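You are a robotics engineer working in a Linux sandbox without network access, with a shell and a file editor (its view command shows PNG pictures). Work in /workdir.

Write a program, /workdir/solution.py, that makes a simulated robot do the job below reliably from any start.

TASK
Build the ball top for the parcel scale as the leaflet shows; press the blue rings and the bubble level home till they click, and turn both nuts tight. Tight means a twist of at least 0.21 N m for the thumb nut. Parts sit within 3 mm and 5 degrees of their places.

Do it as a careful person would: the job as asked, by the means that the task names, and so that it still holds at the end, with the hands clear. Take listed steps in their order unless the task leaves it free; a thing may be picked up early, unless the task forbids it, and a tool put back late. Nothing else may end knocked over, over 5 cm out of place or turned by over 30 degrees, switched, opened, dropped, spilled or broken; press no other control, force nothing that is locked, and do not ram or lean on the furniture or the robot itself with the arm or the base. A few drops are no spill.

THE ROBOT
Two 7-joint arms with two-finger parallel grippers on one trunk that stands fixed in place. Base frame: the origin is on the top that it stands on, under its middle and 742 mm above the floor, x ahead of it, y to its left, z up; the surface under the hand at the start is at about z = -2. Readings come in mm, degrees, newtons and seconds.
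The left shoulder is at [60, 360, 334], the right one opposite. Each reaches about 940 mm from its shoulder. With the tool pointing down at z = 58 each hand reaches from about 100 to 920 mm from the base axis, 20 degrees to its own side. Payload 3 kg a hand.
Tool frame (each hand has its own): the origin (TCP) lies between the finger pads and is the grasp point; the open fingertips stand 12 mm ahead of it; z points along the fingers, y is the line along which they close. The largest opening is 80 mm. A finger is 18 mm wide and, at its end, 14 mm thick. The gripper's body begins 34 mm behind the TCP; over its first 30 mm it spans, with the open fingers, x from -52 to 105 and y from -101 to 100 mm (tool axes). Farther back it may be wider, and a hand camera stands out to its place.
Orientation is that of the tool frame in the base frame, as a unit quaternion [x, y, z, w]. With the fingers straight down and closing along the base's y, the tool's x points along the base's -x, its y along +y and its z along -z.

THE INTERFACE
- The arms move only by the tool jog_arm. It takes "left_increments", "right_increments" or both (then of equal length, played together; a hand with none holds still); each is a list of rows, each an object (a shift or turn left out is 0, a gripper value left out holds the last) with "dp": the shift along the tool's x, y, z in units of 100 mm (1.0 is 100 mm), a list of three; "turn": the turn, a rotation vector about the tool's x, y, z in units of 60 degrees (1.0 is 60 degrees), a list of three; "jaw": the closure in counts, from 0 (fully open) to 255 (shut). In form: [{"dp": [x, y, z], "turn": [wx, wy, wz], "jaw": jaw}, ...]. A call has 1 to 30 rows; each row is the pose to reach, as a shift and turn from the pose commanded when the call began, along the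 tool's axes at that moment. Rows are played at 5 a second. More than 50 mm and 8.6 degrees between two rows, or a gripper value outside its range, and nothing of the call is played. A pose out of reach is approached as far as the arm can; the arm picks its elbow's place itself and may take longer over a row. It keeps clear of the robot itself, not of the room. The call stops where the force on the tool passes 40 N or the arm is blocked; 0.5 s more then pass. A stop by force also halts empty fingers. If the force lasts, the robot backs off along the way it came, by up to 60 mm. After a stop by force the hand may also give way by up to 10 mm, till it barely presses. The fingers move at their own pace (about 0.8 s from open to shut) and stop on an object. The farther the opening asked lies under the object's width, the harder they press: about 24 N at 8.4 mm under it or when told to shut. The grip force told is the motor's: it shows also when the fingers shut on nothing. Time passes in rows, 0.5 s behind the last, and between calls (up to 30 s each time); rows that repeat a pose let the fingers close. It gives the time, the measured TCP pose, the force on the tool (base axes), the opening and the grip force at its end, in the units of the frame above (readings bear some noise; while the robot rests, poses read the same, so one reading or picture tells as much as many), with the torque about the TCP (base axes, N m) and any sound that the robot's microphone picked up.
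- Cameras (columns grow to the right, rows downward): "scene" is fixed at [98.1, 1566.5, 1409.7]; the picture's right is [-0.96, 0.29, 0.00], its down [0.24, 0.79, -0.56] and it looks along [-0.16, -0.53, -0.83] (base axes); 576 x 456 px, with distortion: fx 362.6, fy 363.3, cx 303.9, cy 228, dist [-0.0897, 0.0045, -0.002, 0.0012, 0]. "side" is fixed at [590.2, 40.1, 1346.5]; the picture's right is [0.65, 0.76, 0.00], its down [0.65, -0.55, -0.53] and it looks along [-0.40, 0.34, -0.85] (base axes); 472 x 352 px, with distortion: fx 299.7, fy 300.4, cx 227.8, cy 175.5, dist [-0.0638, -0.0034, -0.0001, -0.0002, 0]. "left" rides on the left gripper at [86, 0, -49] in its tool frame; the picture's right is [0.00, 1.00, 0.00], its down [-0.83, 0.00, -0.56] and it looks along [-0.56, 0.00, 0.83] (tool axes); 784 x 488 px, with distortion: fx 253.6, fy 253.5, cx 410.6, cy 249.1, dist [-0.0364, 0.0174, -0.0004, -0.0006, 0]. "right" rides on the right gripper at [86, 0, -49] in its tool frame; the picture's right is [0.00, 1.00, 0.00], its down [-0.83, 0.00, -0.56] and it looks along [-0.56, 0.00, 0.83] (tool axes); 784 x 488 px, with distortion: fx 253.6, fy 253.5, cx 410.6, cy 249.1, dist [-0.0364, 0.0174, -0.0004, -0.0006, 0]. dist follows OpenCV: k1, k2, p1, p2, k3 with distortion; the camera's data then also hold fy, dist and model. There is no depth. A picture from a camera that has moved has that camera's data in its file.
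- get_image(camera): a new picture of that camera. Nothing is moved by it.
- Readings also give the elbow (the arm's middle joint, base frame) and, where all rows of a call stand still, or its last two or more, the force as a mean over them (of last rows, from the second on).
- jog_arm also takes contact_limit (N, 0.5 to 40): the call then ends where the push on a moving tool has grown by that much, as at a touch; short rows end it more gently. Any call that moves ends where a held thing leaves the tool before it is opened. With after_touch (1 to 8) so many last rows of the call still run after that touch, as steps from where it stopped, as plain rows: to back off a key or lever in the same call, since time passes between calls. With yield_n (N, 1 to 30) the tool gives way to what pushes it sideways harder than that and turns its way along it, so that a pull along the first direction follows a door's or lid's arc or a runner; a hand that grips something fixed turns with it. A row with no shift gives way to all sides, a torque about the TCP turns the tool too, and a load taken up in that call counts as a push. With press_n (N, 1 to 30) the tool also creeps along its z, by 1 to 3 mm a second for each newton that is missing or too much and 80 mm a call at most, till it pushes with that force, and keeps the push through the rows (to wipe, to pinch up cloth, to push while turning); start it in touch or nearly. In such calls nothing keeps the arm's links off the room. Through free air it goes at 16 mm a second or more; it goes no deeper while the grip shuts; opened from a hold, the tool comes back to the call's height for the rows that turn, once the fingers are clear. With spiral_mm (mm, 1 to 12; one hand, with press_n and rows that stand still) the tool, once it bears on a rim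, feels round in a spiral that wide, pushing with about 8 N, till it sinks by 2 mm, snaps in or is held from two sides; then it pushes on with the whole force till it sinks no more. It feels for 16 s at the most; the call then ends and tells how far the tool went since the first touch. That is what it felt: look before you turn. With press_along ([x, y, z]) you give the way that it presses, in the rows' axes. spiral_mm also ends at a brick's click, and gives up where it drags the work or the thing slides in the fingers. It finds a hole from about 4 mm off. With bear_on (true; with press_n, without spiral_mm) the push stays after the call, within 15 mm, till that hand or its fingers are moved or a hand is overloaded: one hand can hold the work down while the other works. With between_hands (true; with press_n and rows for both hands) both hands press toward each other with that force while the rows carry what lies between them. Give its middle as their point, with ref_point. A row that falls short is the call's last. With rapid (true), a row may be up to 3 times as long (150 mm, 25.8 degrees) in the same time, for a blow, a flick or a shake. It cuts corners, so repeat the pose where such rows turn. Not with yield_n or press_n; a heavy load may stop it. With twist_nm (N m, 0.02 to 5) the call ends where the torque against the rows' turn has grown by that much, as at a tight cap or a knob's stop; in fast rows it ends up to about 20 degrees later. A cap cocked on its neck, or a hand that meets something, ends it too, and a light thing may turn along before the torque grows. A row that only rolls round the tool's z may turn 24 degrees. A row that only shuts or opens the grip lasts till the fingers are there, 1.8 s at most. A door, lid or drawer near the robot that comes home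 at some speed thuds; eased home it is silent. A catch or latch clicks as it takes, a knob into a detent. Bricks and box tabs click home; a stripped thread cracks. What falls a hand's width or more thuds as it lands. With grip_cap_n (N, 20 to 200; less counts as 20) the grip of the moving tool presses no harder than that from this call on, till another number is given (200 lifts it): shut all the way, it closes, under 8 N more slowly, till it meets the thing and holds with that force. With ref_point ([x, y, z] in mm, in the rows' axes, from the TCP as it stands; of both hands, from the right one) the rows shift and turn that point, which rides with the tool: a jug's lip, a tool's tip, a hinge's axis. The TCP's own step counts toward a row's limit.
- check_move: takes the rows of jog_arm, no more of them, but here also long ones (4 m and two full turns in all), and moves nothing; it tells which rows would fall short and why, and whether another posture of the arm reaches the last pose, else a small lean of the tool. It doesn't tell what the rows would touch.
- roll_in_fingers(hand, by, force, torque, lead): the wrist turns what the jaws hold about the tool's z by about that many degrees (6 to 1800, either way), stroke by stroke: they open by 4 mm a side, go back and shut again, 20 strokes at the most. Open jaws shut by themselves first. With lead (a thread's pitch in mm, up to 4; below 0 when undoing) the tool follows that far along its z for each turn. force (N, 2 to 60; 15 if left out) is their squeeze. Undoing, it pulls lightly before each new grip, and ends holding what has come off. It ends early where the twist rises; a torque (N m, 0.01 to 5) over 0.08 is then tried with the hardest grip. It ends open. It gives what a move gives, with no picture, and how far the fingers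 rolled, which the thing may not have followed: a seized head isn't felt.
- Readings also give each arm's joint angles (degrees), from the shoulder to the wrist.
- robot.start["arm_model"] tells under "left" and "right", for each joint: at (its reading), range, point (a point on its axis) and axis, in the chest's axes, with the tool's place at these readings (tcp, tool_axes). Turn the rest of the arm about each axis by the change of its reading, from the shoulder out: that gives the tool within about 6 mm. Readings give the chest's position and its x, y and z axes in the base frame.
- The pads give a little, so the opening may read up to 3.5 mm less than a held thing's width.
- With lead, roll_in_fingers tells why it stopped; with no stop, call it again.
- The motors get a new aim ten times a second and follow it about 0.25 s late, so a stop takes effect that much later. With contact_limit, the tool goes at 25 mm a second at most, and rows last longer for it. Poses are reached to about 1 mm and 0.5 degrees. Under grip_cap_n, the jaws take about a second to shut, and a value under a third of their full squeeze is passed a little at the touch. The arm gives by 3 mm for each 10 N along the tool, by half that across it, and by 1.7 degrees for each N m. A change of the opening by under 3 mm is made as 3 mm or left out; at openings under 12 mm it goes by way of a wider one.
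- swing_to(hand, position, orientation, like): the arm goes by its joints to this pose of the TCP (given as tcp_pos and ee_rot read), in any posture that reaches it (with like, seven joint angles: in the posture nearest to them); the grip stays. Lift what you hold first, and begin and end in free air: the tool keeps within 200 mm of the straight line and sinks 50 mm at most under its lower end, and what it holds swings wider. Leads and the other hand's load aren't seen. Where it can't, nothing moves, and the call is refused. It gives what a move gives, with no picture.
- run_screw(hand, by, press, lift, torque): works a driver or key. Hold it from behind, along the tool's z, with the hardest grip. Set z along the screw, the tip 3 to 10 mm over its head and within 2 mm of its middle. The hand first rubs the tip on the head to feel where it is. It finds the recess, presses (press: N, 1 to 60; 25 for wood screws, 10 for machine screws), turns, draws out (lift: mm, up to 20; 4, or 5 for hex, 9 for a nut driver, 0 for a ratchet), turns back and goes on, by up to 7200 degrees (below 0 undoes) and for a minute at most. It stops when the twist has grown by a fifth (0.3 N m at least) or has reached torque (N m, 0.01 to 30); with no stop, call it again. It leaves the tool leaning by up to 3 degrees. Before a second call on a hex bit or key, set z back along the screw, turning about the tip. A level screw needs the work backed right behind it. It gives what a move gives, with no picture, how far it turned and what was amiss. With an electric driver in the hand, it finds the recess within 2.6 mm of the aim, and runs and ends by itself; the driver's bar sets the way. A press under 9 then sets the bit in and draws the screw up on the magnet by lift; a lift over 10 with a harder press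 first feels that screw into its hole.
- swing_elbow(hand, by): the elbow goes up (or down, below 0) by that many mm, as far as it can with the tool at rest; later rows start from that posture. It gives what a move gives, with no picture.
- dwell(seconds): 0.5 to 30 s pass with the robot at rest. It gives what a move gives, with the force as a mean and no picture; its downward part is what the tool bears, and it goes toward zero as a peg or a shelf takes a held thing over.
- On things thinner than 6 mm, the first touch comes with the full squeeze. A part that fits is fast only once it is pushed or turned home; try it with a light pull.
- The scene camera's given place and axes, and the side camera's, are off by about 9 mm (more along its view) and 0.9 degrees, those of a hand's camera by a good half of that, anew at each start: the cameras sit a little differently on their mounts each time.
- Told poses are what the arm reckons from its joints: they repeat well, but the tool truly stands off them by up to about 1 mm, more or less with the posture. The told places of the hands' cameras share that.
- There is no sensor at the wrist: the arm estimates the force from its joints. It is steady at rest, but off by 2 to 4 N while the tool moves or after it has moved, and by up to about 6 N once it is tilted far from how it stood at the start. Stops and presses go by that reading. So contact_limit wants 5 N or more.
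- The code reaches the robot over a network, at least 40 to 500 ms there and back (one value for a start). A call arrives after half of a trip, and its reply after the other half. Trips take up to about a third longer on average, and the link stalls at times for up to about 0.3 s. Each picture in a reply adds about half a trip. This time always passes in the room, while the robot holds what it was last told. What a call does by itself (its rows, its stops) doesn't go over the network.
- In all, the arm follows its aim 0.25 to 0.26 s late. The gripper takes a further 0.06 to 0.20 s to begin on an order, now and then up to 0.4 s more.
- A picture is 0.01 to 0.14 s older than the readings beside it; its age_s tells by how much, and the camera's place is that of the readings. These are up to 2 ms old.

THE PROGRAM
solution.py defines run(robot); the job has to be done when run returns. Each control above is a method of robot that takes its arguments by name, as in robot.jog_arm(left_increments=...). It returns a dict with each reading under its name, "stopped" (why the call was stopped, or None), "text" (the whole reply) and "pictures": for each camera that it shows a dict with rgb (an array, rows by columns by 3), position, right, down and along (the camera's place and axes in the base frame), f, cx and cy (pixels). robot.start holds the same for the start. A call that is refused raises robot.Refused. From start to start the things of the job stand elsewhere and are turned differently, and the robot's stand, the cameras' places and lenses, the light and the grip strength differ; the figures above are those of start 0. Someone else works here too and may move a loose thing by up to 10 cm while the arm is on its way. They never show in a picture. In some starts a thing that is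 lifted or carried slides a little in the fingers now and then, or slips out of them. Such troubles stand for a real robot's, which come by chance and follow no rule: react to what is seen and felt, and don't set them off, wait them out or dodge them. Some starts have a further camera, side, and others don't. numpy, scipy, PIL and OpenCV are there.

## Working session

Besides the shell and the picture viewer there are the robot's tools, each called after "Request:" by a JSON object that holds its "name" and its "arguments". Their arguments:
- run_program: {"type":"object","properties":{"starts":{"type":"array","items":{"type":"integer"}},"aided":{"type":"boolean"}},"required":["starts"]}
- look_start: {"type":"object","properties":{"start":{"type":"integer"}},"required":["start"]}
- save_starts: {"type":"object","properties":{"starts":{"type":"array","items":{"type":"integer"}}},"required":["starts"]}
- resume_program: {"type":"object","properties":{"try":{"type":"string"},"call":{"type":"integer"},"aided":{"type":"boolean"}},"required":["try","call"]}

Start 0 reads:
time: 0.0
left_tcp_pos: [68.1, 779.8, 353.2]
left_ee_rot: [0.0, 1.0, 0.0, 0.0]
left_wrist_force: [0.0, 0.0, 0.0]
left_moment: [0.0, 0.0, 0.0]
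left_opening: 80.0
left_grasp_force: 0.1
left_joint angles: [-86.8, -23.3, -1.9, 139.6, -0.9, 63.6, -88.1]
left_elbow: [54.1, 310.9, 656.9]
right_tcp_pos: [547.7, 80.3, 268.9]
right_ee_rot: [0.0, 1.0, 0.0, 0.0]
right_wrist_force: [0.0, 0.0, 0.0]
right_moment: [0.0, 0.0, 0.0]
right_opening: 80.0
right_grasp_force: 0.1
right_joint angles: [37.3, 22.2, 5.5, 97.8, -2.4, 60.1, 43.6]
right_elbow: [211.0, -235.1, 595.9]
chest position: [-0.0, 0.1, 334.1]
chest axes: [[1.0, 0.0002, 0.0], [-0.0002, 1.0, 0.0], [0.0, 0.0, 1.0]]
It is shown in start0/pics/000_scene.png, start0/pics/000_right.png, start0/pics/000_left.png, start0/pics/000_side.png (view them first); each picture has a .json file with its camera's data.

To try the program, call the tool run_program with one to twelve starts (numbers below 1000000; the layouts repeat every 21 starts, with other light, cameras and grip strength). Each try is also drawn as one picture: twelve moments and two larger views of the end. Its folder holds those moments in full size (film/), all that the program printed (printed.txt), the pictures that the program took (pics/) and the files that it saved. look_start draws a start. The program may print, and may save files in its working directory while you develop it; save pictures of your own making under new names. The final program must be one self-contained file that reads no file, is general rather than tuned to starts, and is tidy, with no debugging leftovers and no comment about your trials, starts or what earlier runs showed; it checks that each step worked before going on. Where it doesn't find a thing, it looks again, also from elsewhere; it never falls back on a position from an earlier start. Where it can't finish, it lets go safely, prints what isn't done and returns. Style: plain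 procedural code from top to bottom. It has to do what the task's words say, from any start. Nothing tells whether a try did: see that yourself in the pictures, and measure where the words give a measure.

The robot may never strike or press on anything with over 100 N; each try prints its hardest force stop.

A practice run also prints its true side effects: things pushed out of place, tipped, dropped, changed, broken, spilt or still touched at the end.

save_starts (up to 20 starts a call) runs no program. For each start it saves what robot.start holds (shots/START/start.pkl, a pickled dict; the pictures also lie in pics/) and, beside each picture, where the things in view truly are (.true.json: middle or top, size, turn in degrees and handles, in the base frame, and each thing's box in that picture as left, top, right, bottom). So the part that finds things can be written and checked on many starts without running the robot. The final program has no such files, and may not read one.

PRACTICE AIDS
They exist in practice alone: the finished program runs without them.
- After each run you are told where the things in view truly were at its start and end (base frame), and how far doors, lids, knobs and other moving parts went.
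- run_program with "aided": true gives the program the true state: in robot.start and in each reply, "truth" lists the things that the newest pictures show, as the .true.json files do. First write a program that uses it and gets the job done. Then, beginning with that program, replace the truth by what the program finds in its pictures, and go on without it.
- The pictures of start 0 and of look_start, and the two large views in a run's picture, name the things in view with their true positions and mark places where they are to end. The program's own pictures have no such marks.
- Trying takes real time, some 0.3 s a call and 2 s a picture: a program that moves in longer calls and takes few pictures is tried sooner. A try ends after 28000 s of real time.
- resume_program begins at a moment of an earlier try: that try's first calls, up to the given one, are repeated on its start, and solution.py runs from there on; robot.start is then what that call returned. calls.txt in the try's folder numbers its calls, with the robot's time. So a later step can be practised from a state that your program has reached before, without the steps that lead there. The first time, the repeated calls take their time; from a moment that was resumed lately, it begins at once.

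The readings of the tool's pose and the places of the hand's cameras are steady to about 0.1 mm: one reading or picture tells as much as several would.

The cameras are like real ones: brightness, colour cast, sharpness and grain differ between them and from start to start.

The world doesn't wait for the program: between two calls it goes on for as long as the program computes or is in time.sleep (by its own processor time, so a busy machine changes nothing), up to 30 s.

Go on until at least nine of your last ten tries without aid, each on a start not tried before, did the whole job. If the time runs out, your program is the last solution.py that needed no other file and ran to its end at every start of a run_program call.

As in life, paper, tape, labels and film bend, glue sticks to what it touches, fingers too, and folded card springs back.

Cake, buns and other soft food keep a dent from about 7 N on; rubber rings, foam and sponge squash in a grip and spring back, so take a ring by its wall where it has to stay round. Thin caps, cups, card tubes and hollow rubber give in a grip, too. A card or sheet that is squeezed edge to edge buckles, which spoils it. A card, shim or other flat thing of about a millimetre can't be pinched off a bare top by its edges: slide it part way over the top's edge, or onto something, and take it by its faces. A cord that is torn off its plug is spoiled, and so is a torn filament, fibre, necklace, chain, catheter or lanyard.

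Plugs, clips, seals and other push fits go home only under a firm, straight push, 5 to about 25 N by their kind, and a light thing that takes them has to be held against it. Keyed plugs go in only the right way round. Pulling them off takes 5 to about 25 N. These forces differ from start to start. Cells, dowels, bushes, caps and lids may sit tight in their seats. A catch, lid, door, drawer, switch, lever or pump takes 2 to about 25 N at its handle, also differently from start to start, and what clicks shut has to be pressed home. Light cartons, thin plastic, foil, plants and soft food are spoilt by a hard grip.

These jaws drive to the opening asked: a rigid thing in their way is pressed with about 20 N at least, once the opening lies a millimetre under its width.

```bash
cd /workdir; ls -laR . | head -60; nproc; free -g
```

```text
.:
total 16
drwxr-xr-x  4 agent agent 4096 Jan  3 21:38 .
drwxr-xr-x 22 root  root  4096 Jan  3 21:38 ..
drwxr-xr-x  2 agent agent 4096 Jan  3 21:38 pics
drwxr-xr-x  3 agent agent 4096 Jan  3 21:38 start0

./pics:
total 8
drwxr-xr-x 2 agent agent 4096 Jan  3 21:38 .
drwxr-xr-x 4 agent agent 4096 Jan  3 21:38 ..

./start0:
total 12
drwxr-xr-x 3 agent agent 4096 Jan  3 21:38 .
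drwxr-xr-x 4 agent agent 4096 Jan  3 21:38 ..
drwxr-xr-x 2 agent agent 4096 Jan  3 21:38 pics

./start0/pics:
total 1740
drwxr-xr-x 2 agent agent   4096 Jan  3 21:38 .
drwxr-xr-x 3 agent agent   4096 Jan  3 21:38 ..
-rw-r--r-- 1 agent agent    271 Jan  1  1970 000_left.json
-rw-r--r-- 1 agent agent 553966 Jan  1  1970 000_left.png
-rw-r--r-- 1 agent agent    273 Jan  1  1970 000_right.json
-rw-r--r-- 1 agent agent 514346 Jan  1  1970 000_right.png
-rw-r--r-- 1 agent agent    274 Jan  1  1970 000_scene.json
-rw-r--r-- 1 agent agent 432530 Jan  1  1970 000_scene.png
-rw-r--r-- 1 agent agent    273 Jan  1  1970 000_side.json
-rw-r--r-- 1 agent agent 249816 Jan  1  1970 000_side.png
2
               total        used        free      shared  buff/cache   available
Mem:               3           0           3           0           0           3
Swap:              0           0           0
```

View /workdir/start0/pics/000_scene.png

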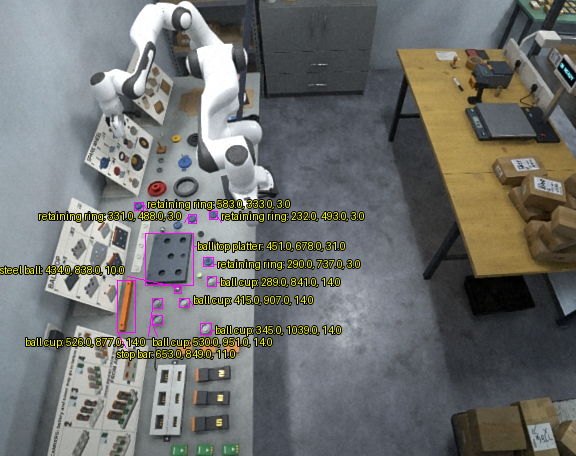

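View /workdir/start0/pics/000_right.png

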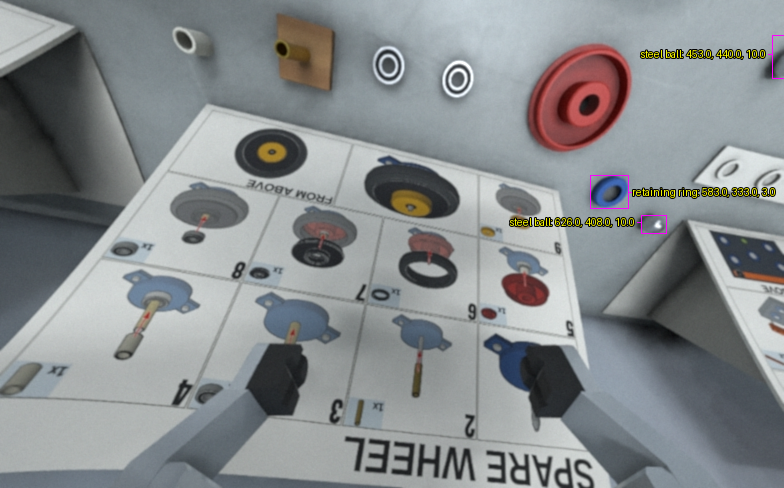

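View /workdir/start0/pics/000_left.png

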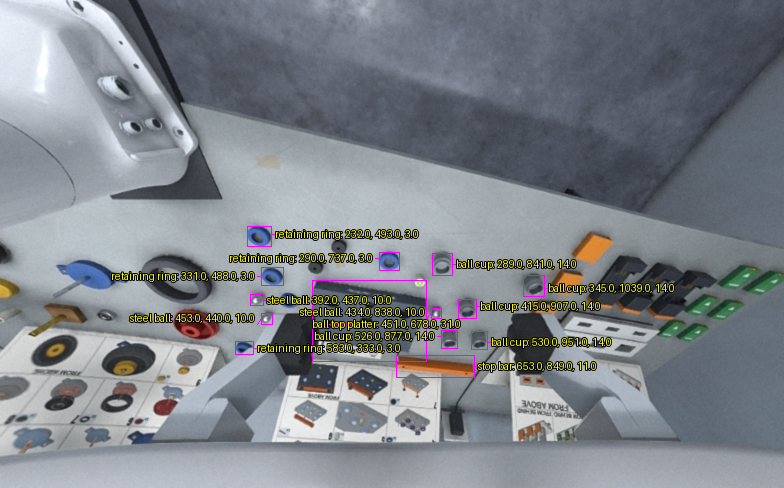

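View /workdir/start0/pics/000_side.png

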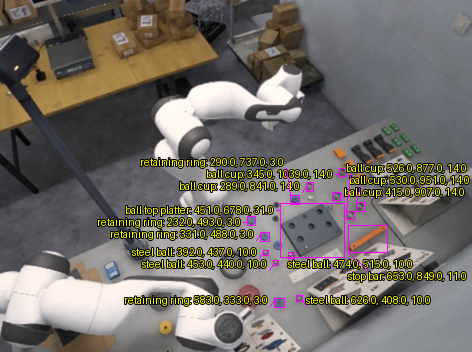

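Request:
{"name": "save_starts", "arguments": {"starts": [0,1,2,3,4,5,6,7,8,9]}}

```text
shots/0: start.pkl, pics/000_scene.true.json, pics/000_right.true.json, pics/000_left.true.json, pics/000_side.true.json
shots/1: start.pkl, pics/000_scene.true.json, pics/000_right.true.json, pics/000_left.true.json, pics/000_side.true.json
shots/2: start.pkl, pics/000_scene.true.json, pics/000_right.true.json, pics/000_left.true.json, pics/000_side.true.json
shots/3: start.pkl, pics/000_scene.true.json, pics/000_right.true.json, pics/000_left.true.json, pics/000_side.true.json
shots/4: start.pkl, pics/000_scene.true.json, pics/000_right.true.json, pics/000_left.true.json, pics/000_side.true.json
shots/5: start.pkl, pics/000_scene.true.json, pics/000_right.true.json, pics/000_left.true.json, pics/000_side.true.json
shots/6: start.pkl, pics/000_scene.true.json, pics/000_right.true.json, pics/000_left.true.json, pics/000_side.true.json
shots/7: start.pkl, pics/000_scene.true.json, pics/000_right.true.json, pics/000_left.true.json, pics/000_side.true.json
shots/8: start.pkl, pics/000_scene.true.json, pics/000_right.true.json, pics/000_left.true.json, pics/000_side.true.json
shots/9: start.pkl, pics/000_scene.true.json, pics/000_right.true.json, pics/000_left.true.json, pics/000_side.true.json
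```

```bash
cd /workdir; cat start0/pics/*.json; python3 -c "import cv2, numpy, scipy, sys; print(cv2.__version__, numpy.__version__, scipy.__version__, sys.version)"; pip list 2>/dev/null
```

```text
{"position": [-18.0, 780.2, 401.5], "right": [0.0007, 1.0, 0.0008], "down": [0.8275, -0.001, 0.5614], "along": [0.5614, 0.0003, -0.8275], "f": 253.6, "cx": 410.6, "cy": 249.1, "fy": 253.5, "dist": [-0.0364, 0.0174, -0.0004, -0.0006, 0], "model": "radial", "age_s": 0.031}{"position": [461.8, 80.3, 318.5], "right": [0.0006, 1.0, -0.0002], "down": [0.8273, -0.0003, 0.5619], "along": [0.5619, -0.0005, -0.8273], "f": 253.6, "cx": 410.6, "cy": 249.1, "fy": 253.5, "dist": [-0.0364, 0.0174, -0.0004, -0.0006, 0], "model": "radial", "age_s": 0.048}{"position": [98.1, 1566.5, 1409.7], "right": [-0.9556, 0.2948, 0.0], "down": [0.2447, 0.7933, -0.5574], "along": [-0.1643, -0.5326, -0.8302], "f": 362.6, "cx": 303.9, "cy": 228.0, "fy": 363.3, "dist": [-0.0897, 0.0045, -0.002, 0.0012, 0], "model": "radial", "age_s": 0.067}{"position": [590.2, 40.1, 1346.5], "right": [0.6455, 0.7638, 0.0], "down": [0.6477, -0.5474, -0.5299], "along": [-0.4047, 0.342, -0.848], "f": 299.7, "cx": 227.8, "cy": 175.5, "fy": 300.4, "dist": [-0.0638, -0.0034, -0.0001, -0.0002, 0], "model": "radial", "age_s": 0.107}4.12.0 2.3.5 1.16.1 3.13.15 (main, Aug  5 2026, 12:25:43) [GCC 15.3.0]
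```

```bash
cd /workdir; ls -la shots/0 shots/0/pics shots/1/pics; cat shots/0/pics/000_scene.true.json; echo; python3 -c "
import pickle
s=pickle.load(open('shots/0/start.pkl','rb'))
for k,v in s.items():
    if k!='pictures': print(k, v)
for k,v in s['pictures'].items(): print(k, {a:b for a,b in v.items() if a!='rgb'})
"
```

```text
shots/0:
total 3516
drwxr-xr-x  3 agent agent    4096 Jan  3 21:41 .
drwxr-xr-x 12 agent agent    4096 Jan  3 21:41 ..
drwxr-xr-x  2 agent agent    4096 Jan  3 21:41 pics
-rw-r--r--  1 agent agent 3587389 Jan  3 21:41 start.pkl

shots/0/pics:
total 1764
drwxr-xr-x 2 agent agent   4096 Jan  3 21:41 .
drwxr-xr-x 3 agent agent   4096 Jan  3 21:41 ..
-rw-r--r-- 1 agent agent    271 Jan  1  1970 000_left.json
-rw-r--r-- 1 agent agent 563989 Jan  1  1970 000_left.png
-rw-r--r-- 1 agent agent   2636 Jan  1  1970 000_left.true.json
-rw-r--r-- 1 agent agent    273 Jan  1  1970 000_right.json
-rw-r--r-- 1 agent agent 527097 Jan  1  1970 000_right.png
-rw-r--r-- 1 agent agent   2315 Jan  1  1970 000_right.true.json
-rw-r--r-- 1 agent agent    274 Jan  1  1970 000_scene.json
-rw-r--r-- 1 agent agent 433181 Jan  1  1970 000_scene.png
-rw-r--r-- 1 agent agent   2578 Jan  1  1970 000_scene.true.json
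-rw-r--r-- 1 agent agent    273 Jan  1  1970 000_side.json
-rw-r--r-- 1 agent agent 235566 Jan  1  1970 000_side.png
-rw-r--r-- 1 agent agent   2665 Jan  1  1970 000_side.true.json

shots/1/pics:
total 1688
drwxr-xr-x 2 agent agent   4096 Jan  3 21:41 .
drwxr-xr-x 3 agent agent   4096 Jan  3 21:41 ..
-rw-r--r-- 1 agent agent    269 Jan  1  1970 000_left.json
-rw-r--r-- 1 agent agent 574328 Jan  1  1970 000_left.png
-rw-r--r-- 1 agent agent   2641 Jan  1  1970 000_left.true.json
-rw-r--r-- 1 agent agent    268 Jan  1  1970 000_right.json
-rw-r--r-- 1 agent agent 482494 Jan  1  1970 000_right.png
-rw-r--r-- 1 agent agent   2386 Jan  1  1970 000_right.true.json
-rw-r--r-- 1 agent agent    273 Jan  1  1970 000_scene.json
-rw-r--r-- 1 agent agent 373913 Jan  1  1970 000_scene.png
-rw-r--r-- 1 agent agent   2561 Jan  1  1970 000_scene.true.json
-rw-r--r-- 1 agent agent    273 Jan  1  1970 000_side.json
-rw-r--r-- 1 agent agent 249524 Jan  1  1970 000_side.png
-rw-r--r-- 1 agent agent   2562 Jan  1  1970 000_side.true.json
{"time_s": 0.0, "things": [{"name": "ball top platter", "centre": [451.0, 678.0, 31.0], "size": [240.0, 170.0, 67.0], "yaw": -103.0, "tilt": 0, "foot_top_z": [-2.0, 65.0], "box": [145, 233, 193, 285]}, {"name": "ball cup", "centre": [415.0, 907.0, 14.0], "size": [38.0, 38.0, 32.0], "yaw": -142.0, "tilt": 0, "foot_top_z": [-2.0, 30.0], "box": [179, 298, 189, 307]}, {"name": "steel ball", "centre": [434.0, 838.0, 10.0], "size": [25.0, 25.0, 25.0], "yaw": -14.0, "tilt": 0, "foot_top_z": [-2.0, 23.0], "box": [174, 286, 181, 293]}, {"name": "ball cup", "centre": [289.0, 841.0, 14.0], "size": [38.0, 38.0, 32.0], "yaw": -156.0, "tilt": 0, "foot_top_z": [-2.0, 30.0], "box": [207, 276, 216, 286]}, {"name": "steel ball", "centre": [626.0, 408.0, 10.0], "size": [25.0, 25.0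, 25.0], "yaw": 139.0, "tilt": 0, "foot_top_z": [-2.0, 23.0]}, {"name": "ball cup", "centre": [530.0, 951.0, 14.0], "size": [38.0, 38.0, 32.0], "yaw": -111.0, "tilt": 0, "foot_top_z": [-2.0, 30.0], "box": [152, 315, 162, 324]}, {"name": "steel ball", "centre": [474.0, 515.0, 10.0], "size": [25.0, 25.0, 25.0], "yaw": -142.0, "tilt": 0, "foot_top_z": [-2.0, 23.0]}, {"name": "ball cup", "centre": [345.0, 1039.0, 14.0], "size": [38.0, 38.0, 32.0], "yaw": -134.0, "tilt": 0, "foot_top_z": [-2.0, 30.0], "box": [200, 323, 211, 334]}, {"name": "steel ball", "centre": [392.0, 437.0, 10.0], "size": [25.0, 25.0, 25.0], "yaw": 6.0, "tilt": 0, "foot_top_z": [-2.0, 23.0]}, {"name": "ball cup", "centre": [526.0, 877.0, 14.0], "size": [38.0, 38.0, 32.0], "yaw": -74.0, "tilt": 0, "foot_top_z": [-2.0, 30.0], "box": [152, 298, 162, 308]}, {"name": "steel ball", "centre": [453.0, 440.0, 10.0], "size": [25.0, 25.0, 25.0], "yaw": -24.0, "tilt": 0, "foot_top_z": [-2.0, 23.0]}, {"name": "stop bar", "centre": [653.0, 849.0, 11.0], "size": [220.0, 20.0, 26.0], "yaw": -101.0, "tilt": 0, "foot_top_z": [-2.0, 24.0], "box": [117, 280, 135, 332]}, {"name": "retaining ring", "centre": [232.0, 493.0, 3.0], "size": [40.0, 40.0, 12.0], "yaw": 133.0, "tilt": 0, "foot_top_z": [-2.0, 9.0], "box": [209, 211, 217, 219]}, {"name": "retaining ring", "centre": [290.0, 737.0, 3.0], "size": [40.0, 40.0, 12.0], "yaw": -138.0, "tilt": 0, "foot_top_z": [-2.0, 9.0], "box": [203, 257, 213, 266]}, {"name": "retaining ring", "centre": [583.0, 333.0, 3.0], "size": [40.0, 40.0, 12.0], "yaw": 125.0, "tilt": 0, "foot_top_z": [-2.0, 9.0], "box": [134, 202, 143, 210]}, {"name": "retaining ring", "centre": [331.0, 488.0, 3.0], "size": [40.0, 40.0, 12.0], "yaw": 67.0, "tilt": 0, "foot_top_z": [-2.0, 9.0], "box": [188, 214, 196, 223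]}]}
stopped None
text time: 0.0
left_tcp_pos: [68.1, 779.8, 353.2]
left_ee_rot: [0.0, 1.0, 0.0, 0.0]
left_wrist_force: [0.0, 0.0, 0.0]
left_moment: [0.0, 0.0, 0.0]
left_opening: 80.0
left_grasp_force: 0.1
left_joint angles: [-86.8, -23.3, -1.9, 139.6, -0.9, 63.6, -88.1]
left_elbow: [54.1, 310.9, 656.9]
right_tcp_pos: [547.7, 80.3, 268.9]
right_ee_rot: [0.0, 1.0, 0.0, 0.0]
right_wrist_force: [0.0, 0.0, 0.0]
right_moment: [0.0, 0.0, 0.0]
right_opening: 80.0
right_grasp_force: 0.1
right_joint angles: [37.3, 22.2, 5.5, 97.8, -2.4, 60.1, 43.6]
right_elbow: [211.0, -235.1, 595.9]
chest position: [-0.0, 0.1, 334.1]
chest axes: [[1.0, 0.0002, 0.0], [-0.0002, 1.0, 0.0], [0.0, 0.0, 1.0]]
time 0.0
left_tcp_pos [68.1, 779.8, 353.2]
left_ee_rot [0.0, 1.0, 0.0, 0.0]
left_wrist_force [0.0, 0.0, 0.0]
left_moment [0.0, 0.0, 0.0]
left_opening 80.0
left_grasp_force 0.1
left_joint angles [-86.8, -23.3, -1.9, 139.6, -0.9, 63.6, -88.1]
left_elbow [54.1, 310.9, 656.9]
right_tcp_pos [547.7, 80.3, 268.9]
right_ee_rot [0.0, 1.0, 0.0, 0.0]
right_wrist_force [0.0, 0.0, 0.0]
right_moment [0.0, 0.0, 0.0]
right_opening 80.0
right_grasp_force 0.1
right_joint angles [37.3, 22.2, 5.5, 97.8, -2.4, 60.1, 43.6]
right_elbow [211.0, -235.1, 595.9]
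chest position [-0.0, 0.1, 334.1]
chest axes [[1.0, 0.0002, 0.0], [-0.0002, 1.0, 0.0], [0.0, 0.0, 1.0]]
arm_model {'left': {'at': [-86.8, -23.25, -1.89, 139.61, -0.88, 63.6, -88.14], 'range': [[-164.0, 164.0], [-99.0, 99.0], [-164.0, 164.0], [6.0, 174.0], [-164.0, 164.0], [-33.0, 179.0], [-209.0, 119.0]], 'point': [[60.0, 360.0, 0.0], [60.0, 360.0, 0.0], [53.0, 235.4, 290.4], [54.5, 311.2, 322.9], [65.5, 691.8, 226.3], [65.5, 691.8, 226.3], [68.3, 779.8, 119.3]], 'axis': [[0.0, 0.0, -1.0], [-0.9984, 0.0558, 0.0], [0.022, 0.3942, -0.9188], [-0.9996, 0.0255, -0.013], [-0.0287, -0.8955, 0.4441], [-0.9995, 0.0324, 0.0008], [0.0007, -0.0005, 1.0]], 'slides': [False, False, False, False, False, False, False], 'tcp': [68.2, 779.8, 19.3], 'tool_axes': [[-1.0, -0.0002, 0.0007], [-0.0002, 1.0, 0.0005], [-0.0007, 0.0005, -1.0]]}, 'right': {'at': [37.27, 22.16, 5.5, 97.83, -2.39, 60.14, 43.56], 'range': [[-164.0, 164.0], [-99.0, 99.0], [-164.0, 164.0], [6.0, 174.0], [-164.0, 164.0], [-33.0, 179.0], [-209.0, 119.0]], 'point': [[60.0, -360.0, 0.0], [60.0, -360.0, 0.0], [154.9, -287.8, 292.7], [210.6, -235.4, 261.7], [484.0, 19.8, 141.9], [484.0, 19.8, 141.9], [547.7, 80.4, 34.9]], 'axis': [[0.0, 0.0, 1.0], [-0.6056, 0.7958, 0.0], [0.3002, 0.2285, 0.9261], [-0.6735, 0.7383, 0.0362], [0.6283, 0.5976, -0.4981], [-0.6892, 0.7246, 0.0], [-0.0003, -0.0002, -1.0]], 'slides': [False, False, False, False, False, False, False], 'tcp': [547.7, 80.4, -65.1], 'tool_axes': [[-1.0, -0.0001, 0.0003], [-0.0001, 1.0, -0.0002], [-0.0003, -0.0002, -1.0]]}}
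scene {'position': array([  98.1, 1566.5, 1409.7]), 'right': array([-0.9556,  0.2948,  0.    ]), 'down': array([ 0.2447,  0.7933, -0.5574]), 'along': array([-0.1643, -0.5326, -0.8302]), 'f': 362.6, 'cx': 303.9, 'cy': 228.0, 'fy': 363.3, 'dist': array([-0.0897,  0.0045, -0.002 ,  0.0012,  0.    ]), 'model': 'radial', 'age_s': 0.067}
right {'position': array([461.8,  80.3, 318.5]), 'right': array([ 6.e-04,  1.e+00, -2.e-04]), 'down': array([ 8.273e-01, -3.000e-04,  5.619e-01]), 'along': array([ 5.619e-01, -5.000e-04, -8.273e-01]), 'f': 253.6, 'cx': 410.6, 'cy': 249.1, 'fy': 253.5, 'dist': array([-0.0364,  0.0174, -0.0004, -0.0006,  0.    ]), 'model': 'radial', 'age_s': 0.048}
left {'position': array([-18. , 780.2, 401.5]), 'right': array([7.e-04, 1.e+00, 8.e-04]), 'down': array([ 0.8275, -0.001 ,  0.5614]), 'along': array([ 5.614e-01,  3.000e-04, -8.275e-01]), 'f': 253.6, 'cx': 410.6, 'cy': 249.1, 'fy': 253.5, 'dist': array([-0.0364,  0.0174, -0.0004, -0.0006,  0.    ]), 'model': 'radial', 'age_s': 0.031}
side {'position': array([ 590.2,   40.1, 1346.5]), 'right': array([0.6455, 0.7638, 0.    ]), 'down': array([ 0.6477, -0.5474, -0.5299]), 'along': array([-0.4047,  0.342 , -0.848 ]), 'f': 299.7, 'cx': 227.8, 'cy': 175.5, 'fy': 300.4, 'dist': array([-0.0638, -0.0034, -0.0001, -0.0002,  0.    ]), 'model': 'radial', 'age_s': 0.107}
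```

```bash
cd /workdir; mkdir -p v; python3 -c "
import pickle, json, cv2, numpy as np
ims=[]
for i in range(10):
    s=pickle.load(open(f'shots/{i}/start.pkl','rb'))
    print(i, s['left_tcp_pos'], s['right_tcp_pos'], list(s['pictures']), s['chest position'], [ (k,v['rgb'].shape, v['f']) for k,v in s['pictures'].items()])
    t=json.load(open(f'shots/{i}/pics/000_scene.true.json'))
    print('   ', [(x['name'][:9],x['centre'][:2],x['yaw']) for x in t['things'] if x['name'] in('ball top platter','stop bar')], len(t['things']), set((x['name'],tuple(x['size'])) for x in t['things']))
    ims.append(cv2.resize(s['pictures']['scene']['rgb'],(576,456)))
cv2.imwrite('v/a.png', np.vstack([np.hstack(ims[0:3]),np.hstack(ims[3:6]),np.hstack(ims[6:9])])[:,:,::-1])
"
```

```text
0 [68.1, 779.8, 353.2] [547.7, 80.3, 268.9] ['scene', 'right', 'left', 'side'] [-0.0, 0.1, 334.1] [('scene', (456, 576, 3), 362.6), ('right', (488, 784, 3), 253.6), ('left', (488, 784, 3), 253.6), ('side', (352, 472, 3), 299.7)]
    [('ball top ', [451.0, 678.0], -103.0), ('stop bar', [653.0, 849.0], -101.0)] 16 {('ball top platter', (240.0, 170.0, 67.0)), ('stop bar', (220.0, 20.0, 26.0)), ('steel ball', (25.0, 25.0, 25.0)), ('ball cup', (38.0, 38.0, 32.0)), ('retaining ring', (40.0, 40.0, 12.0))}
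1 [353.5, 471.3, 303.2] [557.4, 47.3, 339.5] ['scene', 'right', 'left', 'side'] [0.0, -0.0, 333.9] [('scene', (456, 576, 3), 351.9), ('right', (488, 784, 3), 253.6), ('left', (488, 784, 3), 253.6), ('side', (352, 472, 3), 280.6)]
    [('ball top ', [404.0, 522.0], -101.0), ('stop bar', [639.0, 723.0], 176.0)] 16 {('ball top platter', (240.0, 170.0, 67.0)), ('stop bar', (220.0, 20.0, 26.0)), ('steel ball', (25.0, 25.0, 25.0)), ('ball cup', (38.0, 38.0, 32.0)), ('retaining ring', (40.0, 40.0, 12.0))}
2 [355.6, 550.5, 283.4] [602.8, 64.1, 244.5] ['scene', 'right', 'left', 'side'] [0.1, -0.2, 334.1] [('scene', (456, 576, 3), 413.7), ('right', (488, 784, 3), 253.6), ('left', (488, 784, 3), 253.6), ('side', (352, 472, 3), 284.5)]
    [('ball top ', [468.0, 410.0], -123.0), ('stop bar', [701.0, 524.0], -123.0)] 16 {('ball top platter', (240.0, 170.0, 67.0)), ('stop bar', (220.0, 20.0, 26.0)), ('steel ball', (25.0, 25.0, 25.0)), ('ball cup', (38.0, 38.0, 32.0)), ('retaining ring', (40.0, 40.0, 12.0))}
3 [477.6, 291.6, 303.3] [566.8, -212.4, 249.8] ['scene', 'right', 'left', 'side'] [0.1, -0.2, 334.0] [('scene', (456, 576, 3), 355.7), ('right', (488, 784, 3), 253.6), ('left', (488, 784, 3), 253.6), ('side', (352, 472, 3), 326.1)]
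    [('ball top ', [287.0, 132.0], 174.0), ('stop bar', [458.0, 291.0], -96.0)] 16 {('ball top platter', (240.0, 170.0, 67.0)), ('stop bar', (220.0, 20.0, 26.0)), ('steel ball', (25.0, 25.0, 25.0)), ('ball cup', (38.0, 38.0, 32.0)), ('retaining ring', (40.0, 40.0, 12.0))}
4 [443.3, 492.7, 319.6] [475.7, 95.2, 250.7] ['scene', 'right', 'left', 'side'] [0.1, 0.1, 334.1] [('scene', (456, 576, 3), 402.9), ('right', (488, 784, 3), 253.6), ('left', (488, 784, 3), 253.6), ('side', (352, 472, 3), 453.9)]
    [('ball top ', [374.0, 302.0], -100.0), ('stop bar', [564.0, 469.0], -95.0)] 16 {('ball top platter', (240.0, 170.0, 67.0)), ('stop bar', (220.0, 20.0, 26.0)), ('steel ball', (25.0, 25.0, 25.0)), ('ball cup', (38.0, 38.0, 32.0)), ('retaining ring', (40.0, 40.0, 12.0))}
5 [390.8, 546.3, 247.0] [539.4, 85.7, 345.4] ['scene', 'right', 'left', 'side'] [0.0, -0.1, 334.0] [('scene', (456, 576, 3), 331.6), ('right', (488, 784, 3), 253.6), ('left', (488, 784, 3), 253.6), ('side', (352, 472, 3), 336.0)]
    [('ball top ', [271.0, 380.0], 91.0), ('stop bar', [473.0, 534.0], -93.0)] 16 {('ball top platter', (240.0, 170.0, 67.0)), ('stop bar', (220.0, 20.0, 26.0)), ('steel ball', (25.0, 25.0, 25.0)), ('ball cup', (38.0, 38.0, 32.0)), ('retaining ring', (40.0, 40.0, 12.0))}
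6 [192.2, 758.4, 352.6] [480.2, 68.8, 262.1] ['scene', 'right', 'left', 'side'] [-0.1, 0.0, 334.3] [('scene', (456, 576, 3), 355.9), ('right', (488, 784, 3), 253.6), ('left', (488, 784, 3), 253.6), ('side', (352, 472, 3), 277.7)]
    [('ball top ', [613.0, 747.0], 53.0), ('stop bar', [965.0, 875.0], -47.0)] 16 {('ball top platter', (240.0, 170.0, 67.0)), ('stop bar', (220.0, 20.0, 26.0)), ('steel ball', (25.0, 25.0, 25.0)), ('ball cup', (38.0, 38.0, 32.0)), ('retaining ring', (40.0, 40.0, 12.0))}
7 [486.5, 276.6, 271.7] [591.5, -237.7, 301.2] ['scene', 'right', 'left', 'side'] [0.2, 0.0, 333.9] [('scene', (456, 576, 3), 350.3), ('right', (488, 784, 3), 253.6), ('left', (488, 784, 3), 253.6), ('side', (352, 472, 3), 303.4)]
    [('ball top ', [316.0, 138.0], -84.0), ('stop bar', [448.0, 320.0], -85.0)] 16 {('ball top platter', (240.0, 170.0, 67.0)), ('stop bar', (220.0, 20.0, 26.0)), ('steel ball', (25.0, 25.0, 25.0)), ('ball cup', (38.0, 38.0, 32.0)), ('retaining ring', (40.0, 40.0, 12.0))}
8 [637.8, 158.7, 290.1] [474.6, -291.4, 325.1] ['scene', 'right', 'left', 'side'] [-0.1, -0.1, 334.1] [('scene', (456, 576, 3), 341.3), ('right', (488, 784, 3), 253.6), ('left', (488, 784, 3), 253.6), ('side', (352, 472, 3), 372.7)]
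    [('ball top ', [229.0, 52.0], 168.0), ('stop bar', [471.0, 246.0], -103.0)] 16 {('ball top platter', (240.0, 170.0, 67.0)), ('stop bar', (220.0, 20.0, 26.0)), ('steel ball', (25.0, 25.0, 25.0)), ('ball cup', (38.0, 38.0, 32.0)), ('retaining ring', (40.0, 40.0, 12.0))}
9 [424.9, 519.8, 341.0] [483.3, 40.0, 259.8] ['scene', 'right', 'left', 'side'] [0.0, 0.2, 334.0] [('scene', (456, 576, 3), 411.7), ('right', (488, 784, 3), 253.6), ('left', (488, 784, 3), 253.6), ('side', (352, 472, 3), 268.7)]
    [('ball top ', [512.0, 485.0], -129.0), ('stop bar', [748.0, 581.0], -122.0)] 16 {('ball top platter', (240.0, 170.0, 67.0)), ('stop bar', (220.0, 20.0, 26.0)), ('steel ball', (25.0, 25.0, 25.0)), ('ball cup', (38.0, 38.0, 32.0)), ('retaining ring', (40.0, 40.0, 12.0))}
```

View /workdir/v/a.png

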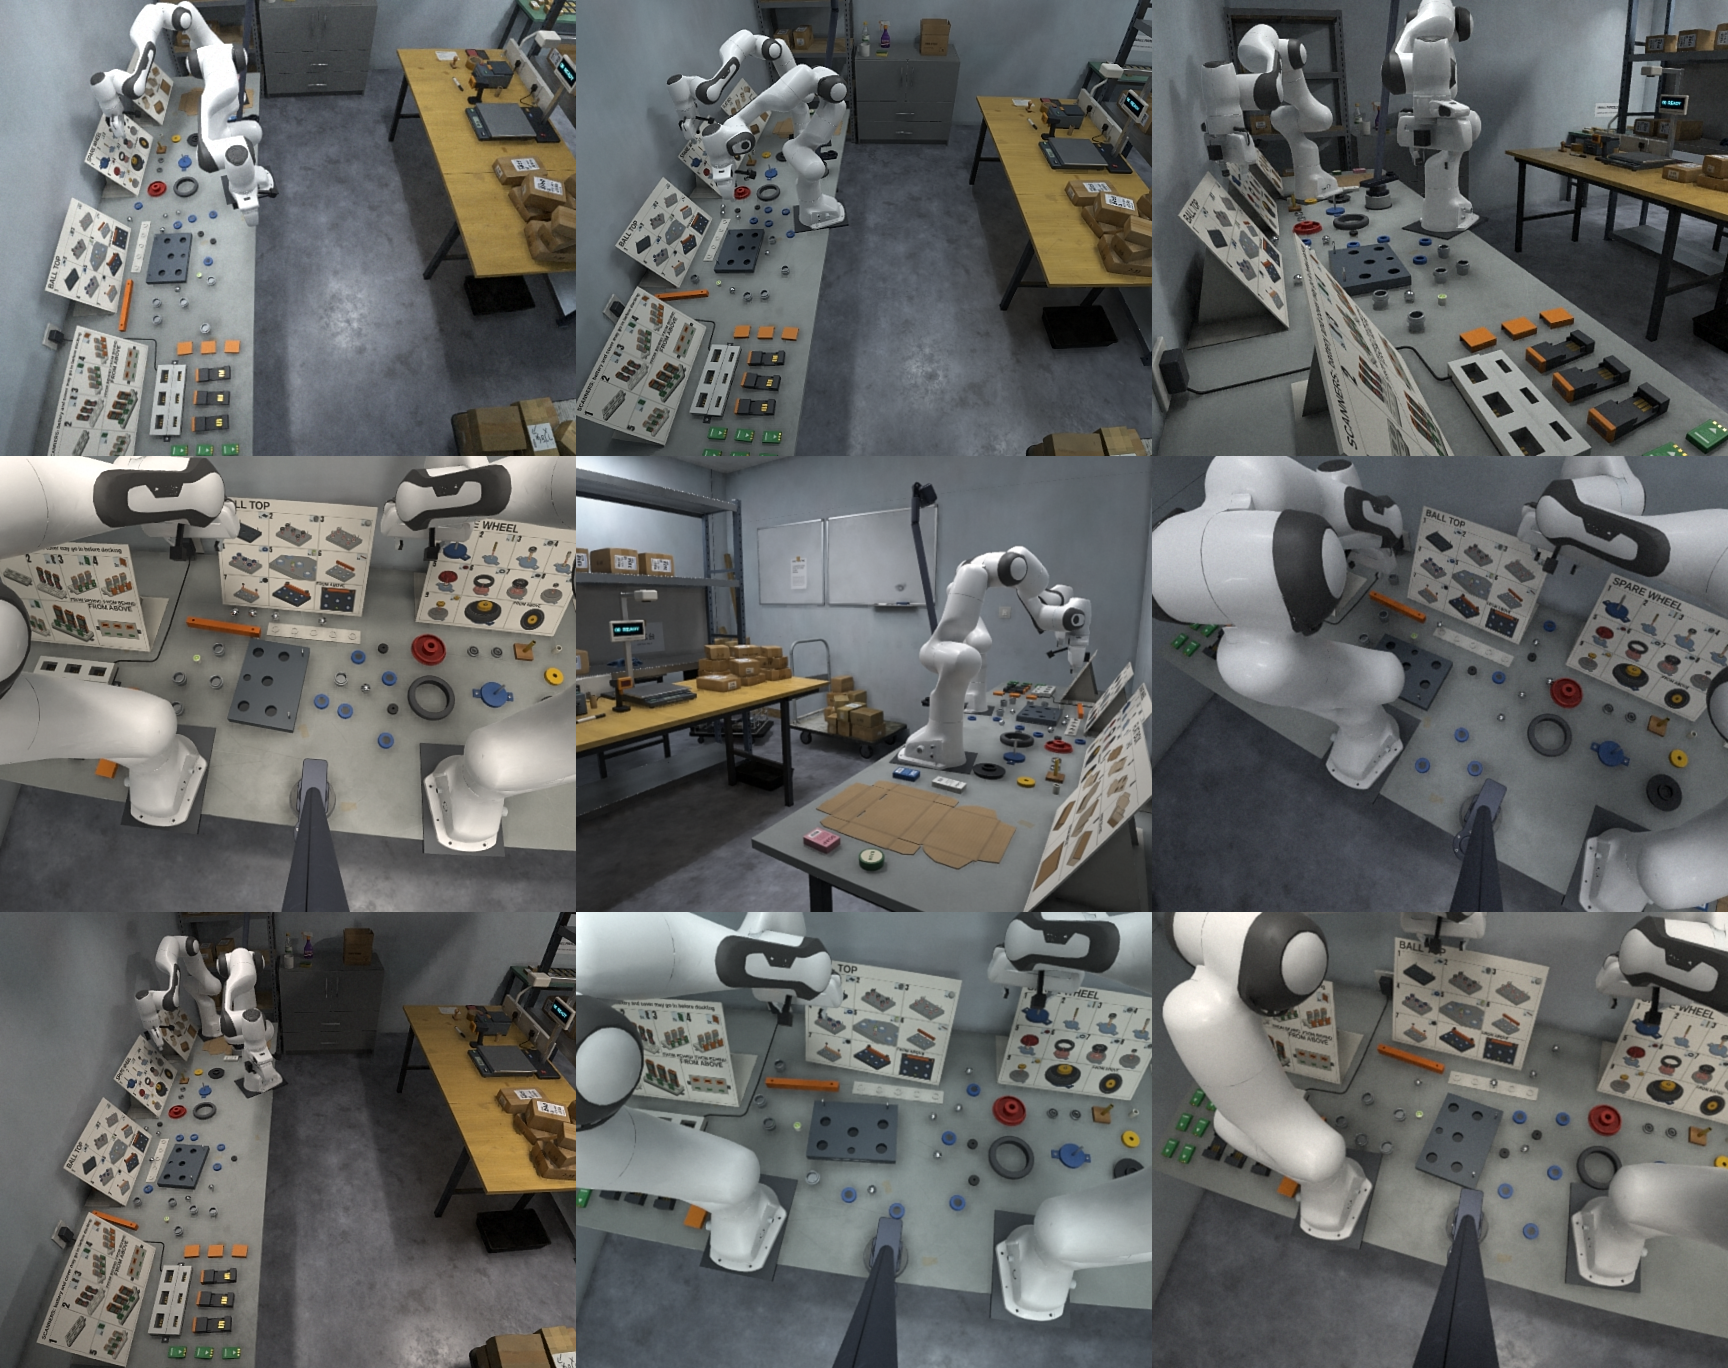

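Request:
{"name": "save_starts", "arguments": {"starts": [10,11,12,13,14,15,16,17,18,19,20,21,22]}}

```text
shots/10: start.pkl, pics/000_scene.true.json, pics/000_right.true.json, pics/000_left.true.json, pics/000_side.true.json
shots/11: start.pkl, pics/000_scene.true.json, pics/000_right.true.json, pics/000_left.true.json, pics/000_side.true.json
shots/12: start.pkl, pics/000_scene.true.json, pics/000_right.true.json, pics/000_left.true.json, pics/000_side.true.json
shots/13: start.pkl, pics/000_scene.true.json, pics/000_right.true.json, pics/000_left.true.json, pics/000_side.true.json
shots/14: start.pkl, pics/000_scene.true.json, pics/000_right.true.json, pics/000_left.true.json, pics/000_side.true.json
shots/15: start.pkl, pics/000_scene.true.json, pics/000_right.true.json, pics/000_left.true.json, pics/000_side.true.json
shots/16: start.pkl, pics/000_scene.true.json, pics/000_right.true.json, pics/000_left.true.json, pics/000_side.true.json
shots/17: start.pkl, pics/000_scene.true.json, pics/000_right.true.json, pics/000_left.true.json, pics/000_side.true.json
shots/18: start.pkl, pics/000_scene.true.json, pics/000_right.true.json, pics/000_left.true.json, pics/000_side.true.json
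shots/19: start.pkl, pics/000_scene.true.json, pics/000_right.true.json, pics/000_left.true.json, pics/000_side.true.json
shots/20: start.pkl, pics/000_scene.true.json, pics/000_right.true.json, pics/000_left.true.json, pics/000_side.true.json
shots/21: start.pkl, pics/000_scene.true.json, pics/000_right.true.json, pics/000_left.true.json, pics/000_side.true.json
shots/22: start.pkl, pics/000_scene.true.json, pics/000_right.true.json, pics/000_left.true.json, pics/000_side.true.json
```

```bash
cd /workdir; python3 -c "
import pickle, json, cv2, numpy as np
ims=[]
for i in range(23):
    s=pickle.load(open(f'shots/{i}/start.pkl','rb'))
    print(i, s['left_tcp_pos'], s['right_tcp_pos'], [ (k,v['position'].round().tolist()) for k,v in s['pictures'].items() if k in('scene','side')])
    t=json.load(open(f'shots/{i}/pics/000_scene.true.json'))
    print('   ', [(x['name'][:9],x['centre'][:2],x['yaw'],x['foot_top_z']) for x in t['things'] if x['name'] in('ball top platter','stop bar')], len(t['things']), len(set((x['name'],tuple(x['size'])) for x in t['things'])), set(x['tilt'] for x in t['things']))
    ims.append(cv2.resize(s['pictures']['scene']['rgb'],(576,456)))
cv2.imwrite('v/a.png', np.vstack([np.hstack(ims[9:12]),np.hstack(ims[12:15]),np.hstack(ims[15:18]),np.hstack(ims[18:21])])[:,:,::-1])
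"
```

```text
0 [68.1, 779.8, 353.2] [547.7, 80.3, 268.9] [('scene', [98.0, 1566.0, 1410.0]), ('side', [590.0, 40.0, 1346.0])]
    [('ball top ', [451.0, 678.0], -103.0, [-2.0, 65.0]), ('stop bar', [653.0, 849.0], -101.0, [-2.0, 24.0])] 16 5 {0}
1 [353.5, 471.3, 303.2] [557.4, 47.3, 339.5] [('scene', [4.0, 1656.0, 1204.0]), ('side', [307.0, -956.0, 810.0])]
    [('ball top ', [404.0, 522.0], -101.0, [-7.0, 60.0]), ('stop bar', [639.0, 723.0], 176.0, [-7.0, 19.0])] 16 5 {0}
2 [355.6, 550.5, 283.4] [602.8, 64.1, 244.5] [('scene', [1158.0, 1165.0, 470.0]), ('side', [367.0, 1512.0, 1357.0])]
    [('ball top ', [468.0, 410.0], -123.0, [-5.0, 62.0]), ('stop bar', [701.0, 524.0], -123.0, [-5.0, 21.0])] 16 5 {0}
3 [477.6, 291.6, 303.3] [566.8, -212.4, 249.8] [('scene', [-94.0, 5.0, 879.0]), ('side', [370.0, 1080.0, 742.0])]
    [('ball top ', [287.0, 132.0], 174.0, [-5.0, 62.0]), ('stop bar', [458.0, 291.0], -96.0, [-5.0, 21.0])] 16 5 {0}
4 [443.3, 492.7, 319.6] [475.7, 95.2, 250.7] [('scene', [286.0, -1607.0, 491.0]), ('side', [-1998.0, -1424.0, 1143.0])]
    [('ball top ', [374.0, 302.0], -100.0, [-2.0, 65.0]), ('stop bar', [564.0, 469.0], -95.0, [-2.0, 24.0])] 16 5 {0, 52, 61}
5 [390.8, 546.3, 247.0] [539.4, 85.7, 345.4] [('scene', [-98.0, 32.0, 882.0]), ('side', [326.0, 1444.0, 671.0])]
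    [('ball top ', [271.0, 380.0], 91.0, [-3.0, 64.0]), ('stop bar', [473.0, 534.0], -93.0, [-3.0, 23.0])] 16 5 {0, 46}
6 [192.2, 758.4, 352.6] [480.2, 68.8, 262.1] [('scene', [666.0, 1915.0, 1247.0]), ('side', [1000.0, 1000.0, 1376.0])]
    [('ball top ', [613.0, 747.0], 53.0, [-4.0, 63.0]), ('stop bar', [965.0, 875.0], -47.0, [-4.0, 22.0])] 16 5 {0}
7 [486.5, 276.6, 271.7] [591.5, -237.7, 301.2] [('scene', [-95.0, 10.0, 879.0]), ('side', [183.0, 1231.0, 628.0])]
    [('ball top ', [316.0, 138.0], -84.0, [-6.0, 61.0]), ('stop bar', [448.0, 320.0], -85.0, [-6.0, 20.0])] 16 5 {0}
8 [637.8, 158.7, 290.1] [474.6, -291.4, 325.1] [('scene', [-100.0, 8.0, 875.0]), ('side', [554.0, 959.0, 859.0])]
    [('ball top ', [229.0, 52.0], 168.0, [-9.0, 58.0]), ('stop bar', [471.0, 246.0], -103.0, [-9.0, 17.0])] 16 5 {0}
9 [424.9, 519.8, 341.0] [483.3, 40.0, 259.8] [('scene', [1120.0, 1361.0, 725.0]), ('side', [-387.0, 2245.0, 799.0])]
    [('ball top ', [512.0, 485.0], -129.0, [-6.0, 61.0]), ('stop bar', [748.0, 581.0], -122.0, [-6.0, 20.0])] 16 5 {0, 121}
10 [411.8, 536.4, 280.3] [548.7, 111.2, 315.8] [('scene', [374.0, -385.0, 1436.0]), ('side', [-436.0, 1193.0, 1392.0])]
    [('ball top ', [331.0, 309.0], -96.0, [-2.0, 65.0]), ('stop bar', [512.0, 496.0], -88.0, [-2.0, 24.0])] 16 5 {0, 146, 29}
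11 [394.9, 543.2, 295.9] [515.1, 91.7, 269.4] [('scene', [1161.0, 1225.0, 576.0]), ('side', [578.0, 1568.0, 1226.0])]
    [('ball top ', [489.0, 490.0], -119.0, [-5.0, 62.0]), ('stop bar', [713.0, 593.0], -121.0, [-5.0, 21.0])] 16 5 {0, 124}
12 [68.6, 780.0, 274.5] [551.4, 95.9, 321.3] [('scene', [566.0, 1131.0, 1250.0]), ('side', [-216.0, 1703.0, 1214.0])]
    [('ball top ', [392.0, 577.0], -100.0, [-4.0, 63.0]), ('stop bar', [569.0, 741.0], -94.0, [-4.0, 22.0])] 16 5 {0, 129}
13 [548.0, 178.0, 259.6] [498.0, -297.7, 263.8] [('scene', [-96.0, 11.0, 879.0]), ('side', [670.0, 396.0, 1236.0])]
    [('ball top ', [343.0, 33.0], -99.0, [-1.0, 66.0]), ('stop bar', [544.0, 184.0], -100.0, [-1.0, 25.0])] 16 5 {0}
14 [516.5, 287.0, 306.6] [593.7, -99.9, 306.6] [('scene', [-2246.0, -834.0, 530.0]), ('side', [-1722.0, -1406.0, 641.0])]
    [('ball top ', [338.0, 203.0], -101.0, [0.0, 67.0]), ('stop bar', [554.0, 410.0], -96.0, [0.0, 26.0])] 16 8 {0, 31}
15 [390.7, 546.4, 259.5] [485.0, 7.4, 338.4] [('scene', [426.0, 1696.0, 1198.0]), ('side', [971.0, 829.0, 1197.0])]
    [('ball top ', [491.0, 444.0], -120.0, [-7.0, 60.0]), ('stop bar', [727.0, 573.0], -116.0, [-7.0, 19.0])] 16 5 {0, 42, 96}
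16 [404.2, 441.4, 255.1] [580.0, 82.1, 295.8] [('scene', [518.0, 1314.0, 506.0]), ('side', [-1035.0, -1140.0, 1186.0])]
    [('ball top ', [329.0, 298.0], -90.0, [-8.0, 59.0]), ('stop bar', [459.0, 478.0], -93.0, [-8.0, 18.0])] 16 5 {0, 22}
17 [592.1, 349.1, 251.8] [617.1, -174.0, 253.5] [('scene', [176.0, 1265.0, 966.0]), ('side', [-2074.0, -1140.0, 839.0])]
    [('ball top ', [334.0, 94.0], -101.0, [-3.0, 64.0]), ('stop bar', [539.0, 260.0], -114.0, [-3.0, 23.0])] 16 7 {0, 160}
18 [423.5, 357.1, 350.2] [564.0, -91.5, 300.6] [('scene', [684.0, 1140.0, 758.0]), ('side', [-1968.0, -1097.0, 881.0])]
    [('ball top ', [351.0, 279.0], -101.0, [-6.0, 61.0]), ('stop bar', [549.0, 517.0], 169.0, [-6.0, 20.0])] 16 5 {0, 140}
19 [563.1, 210.9, 340.5] [517.7, -239.3, 284.0] [('scene', [-96.0, 8.0, 877.0]), ('side', [360.0, 1213.0, 762.0])]
    [('ball top ', [335.0, 47.0], 81.0, [-3.0, 64.0]), ('stop bar', [518.0, 247.0], -99.0, [-3.0, 23.0])] 16 5 {0}
20 [458.5, 491.1, 314.3] [668.2, 7.3, 265.3] [('scene', [90.0, 1385.0, 1144.0]), ('side', [-1345.0, -1314.0, 623.0])]
    [('ball top ', [345.0, 304.0], -96.0, [0.0, 67.0]), ('stop bar', [611.0, 560.0], -171.0, [0.0, 26.0])] 16 6 {0, 93}
21 [450.5, 499.9, 319.4] [483.9, 31.8, 264.5] [('scene', [-128.0, 1574.0, 1289.0]), ('side', [226.0, -1039.0, 530.0])]
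    [('ball top ', [405.0, 483.0], -103.0, [-8.0, 59.0]), ('stop bar', [607.0, 655.0], -101.0, [-8.0, 18.0])] 16 5 {0}
22 [378.4, 566.9, 330.7] [630.9, 4.5, 344.3] [('scene', [-163.0, 1759.0, 1108.0]), ('side', [260.0, -1321.0, 982.0])]
    [('ball top ', [405.0, 521.0], -101.0, [-6.0, 61.0]), ('stop bar', [639.0, 723.0], 176.0, [-6.0, 20.0])] 16 5 {0}
```

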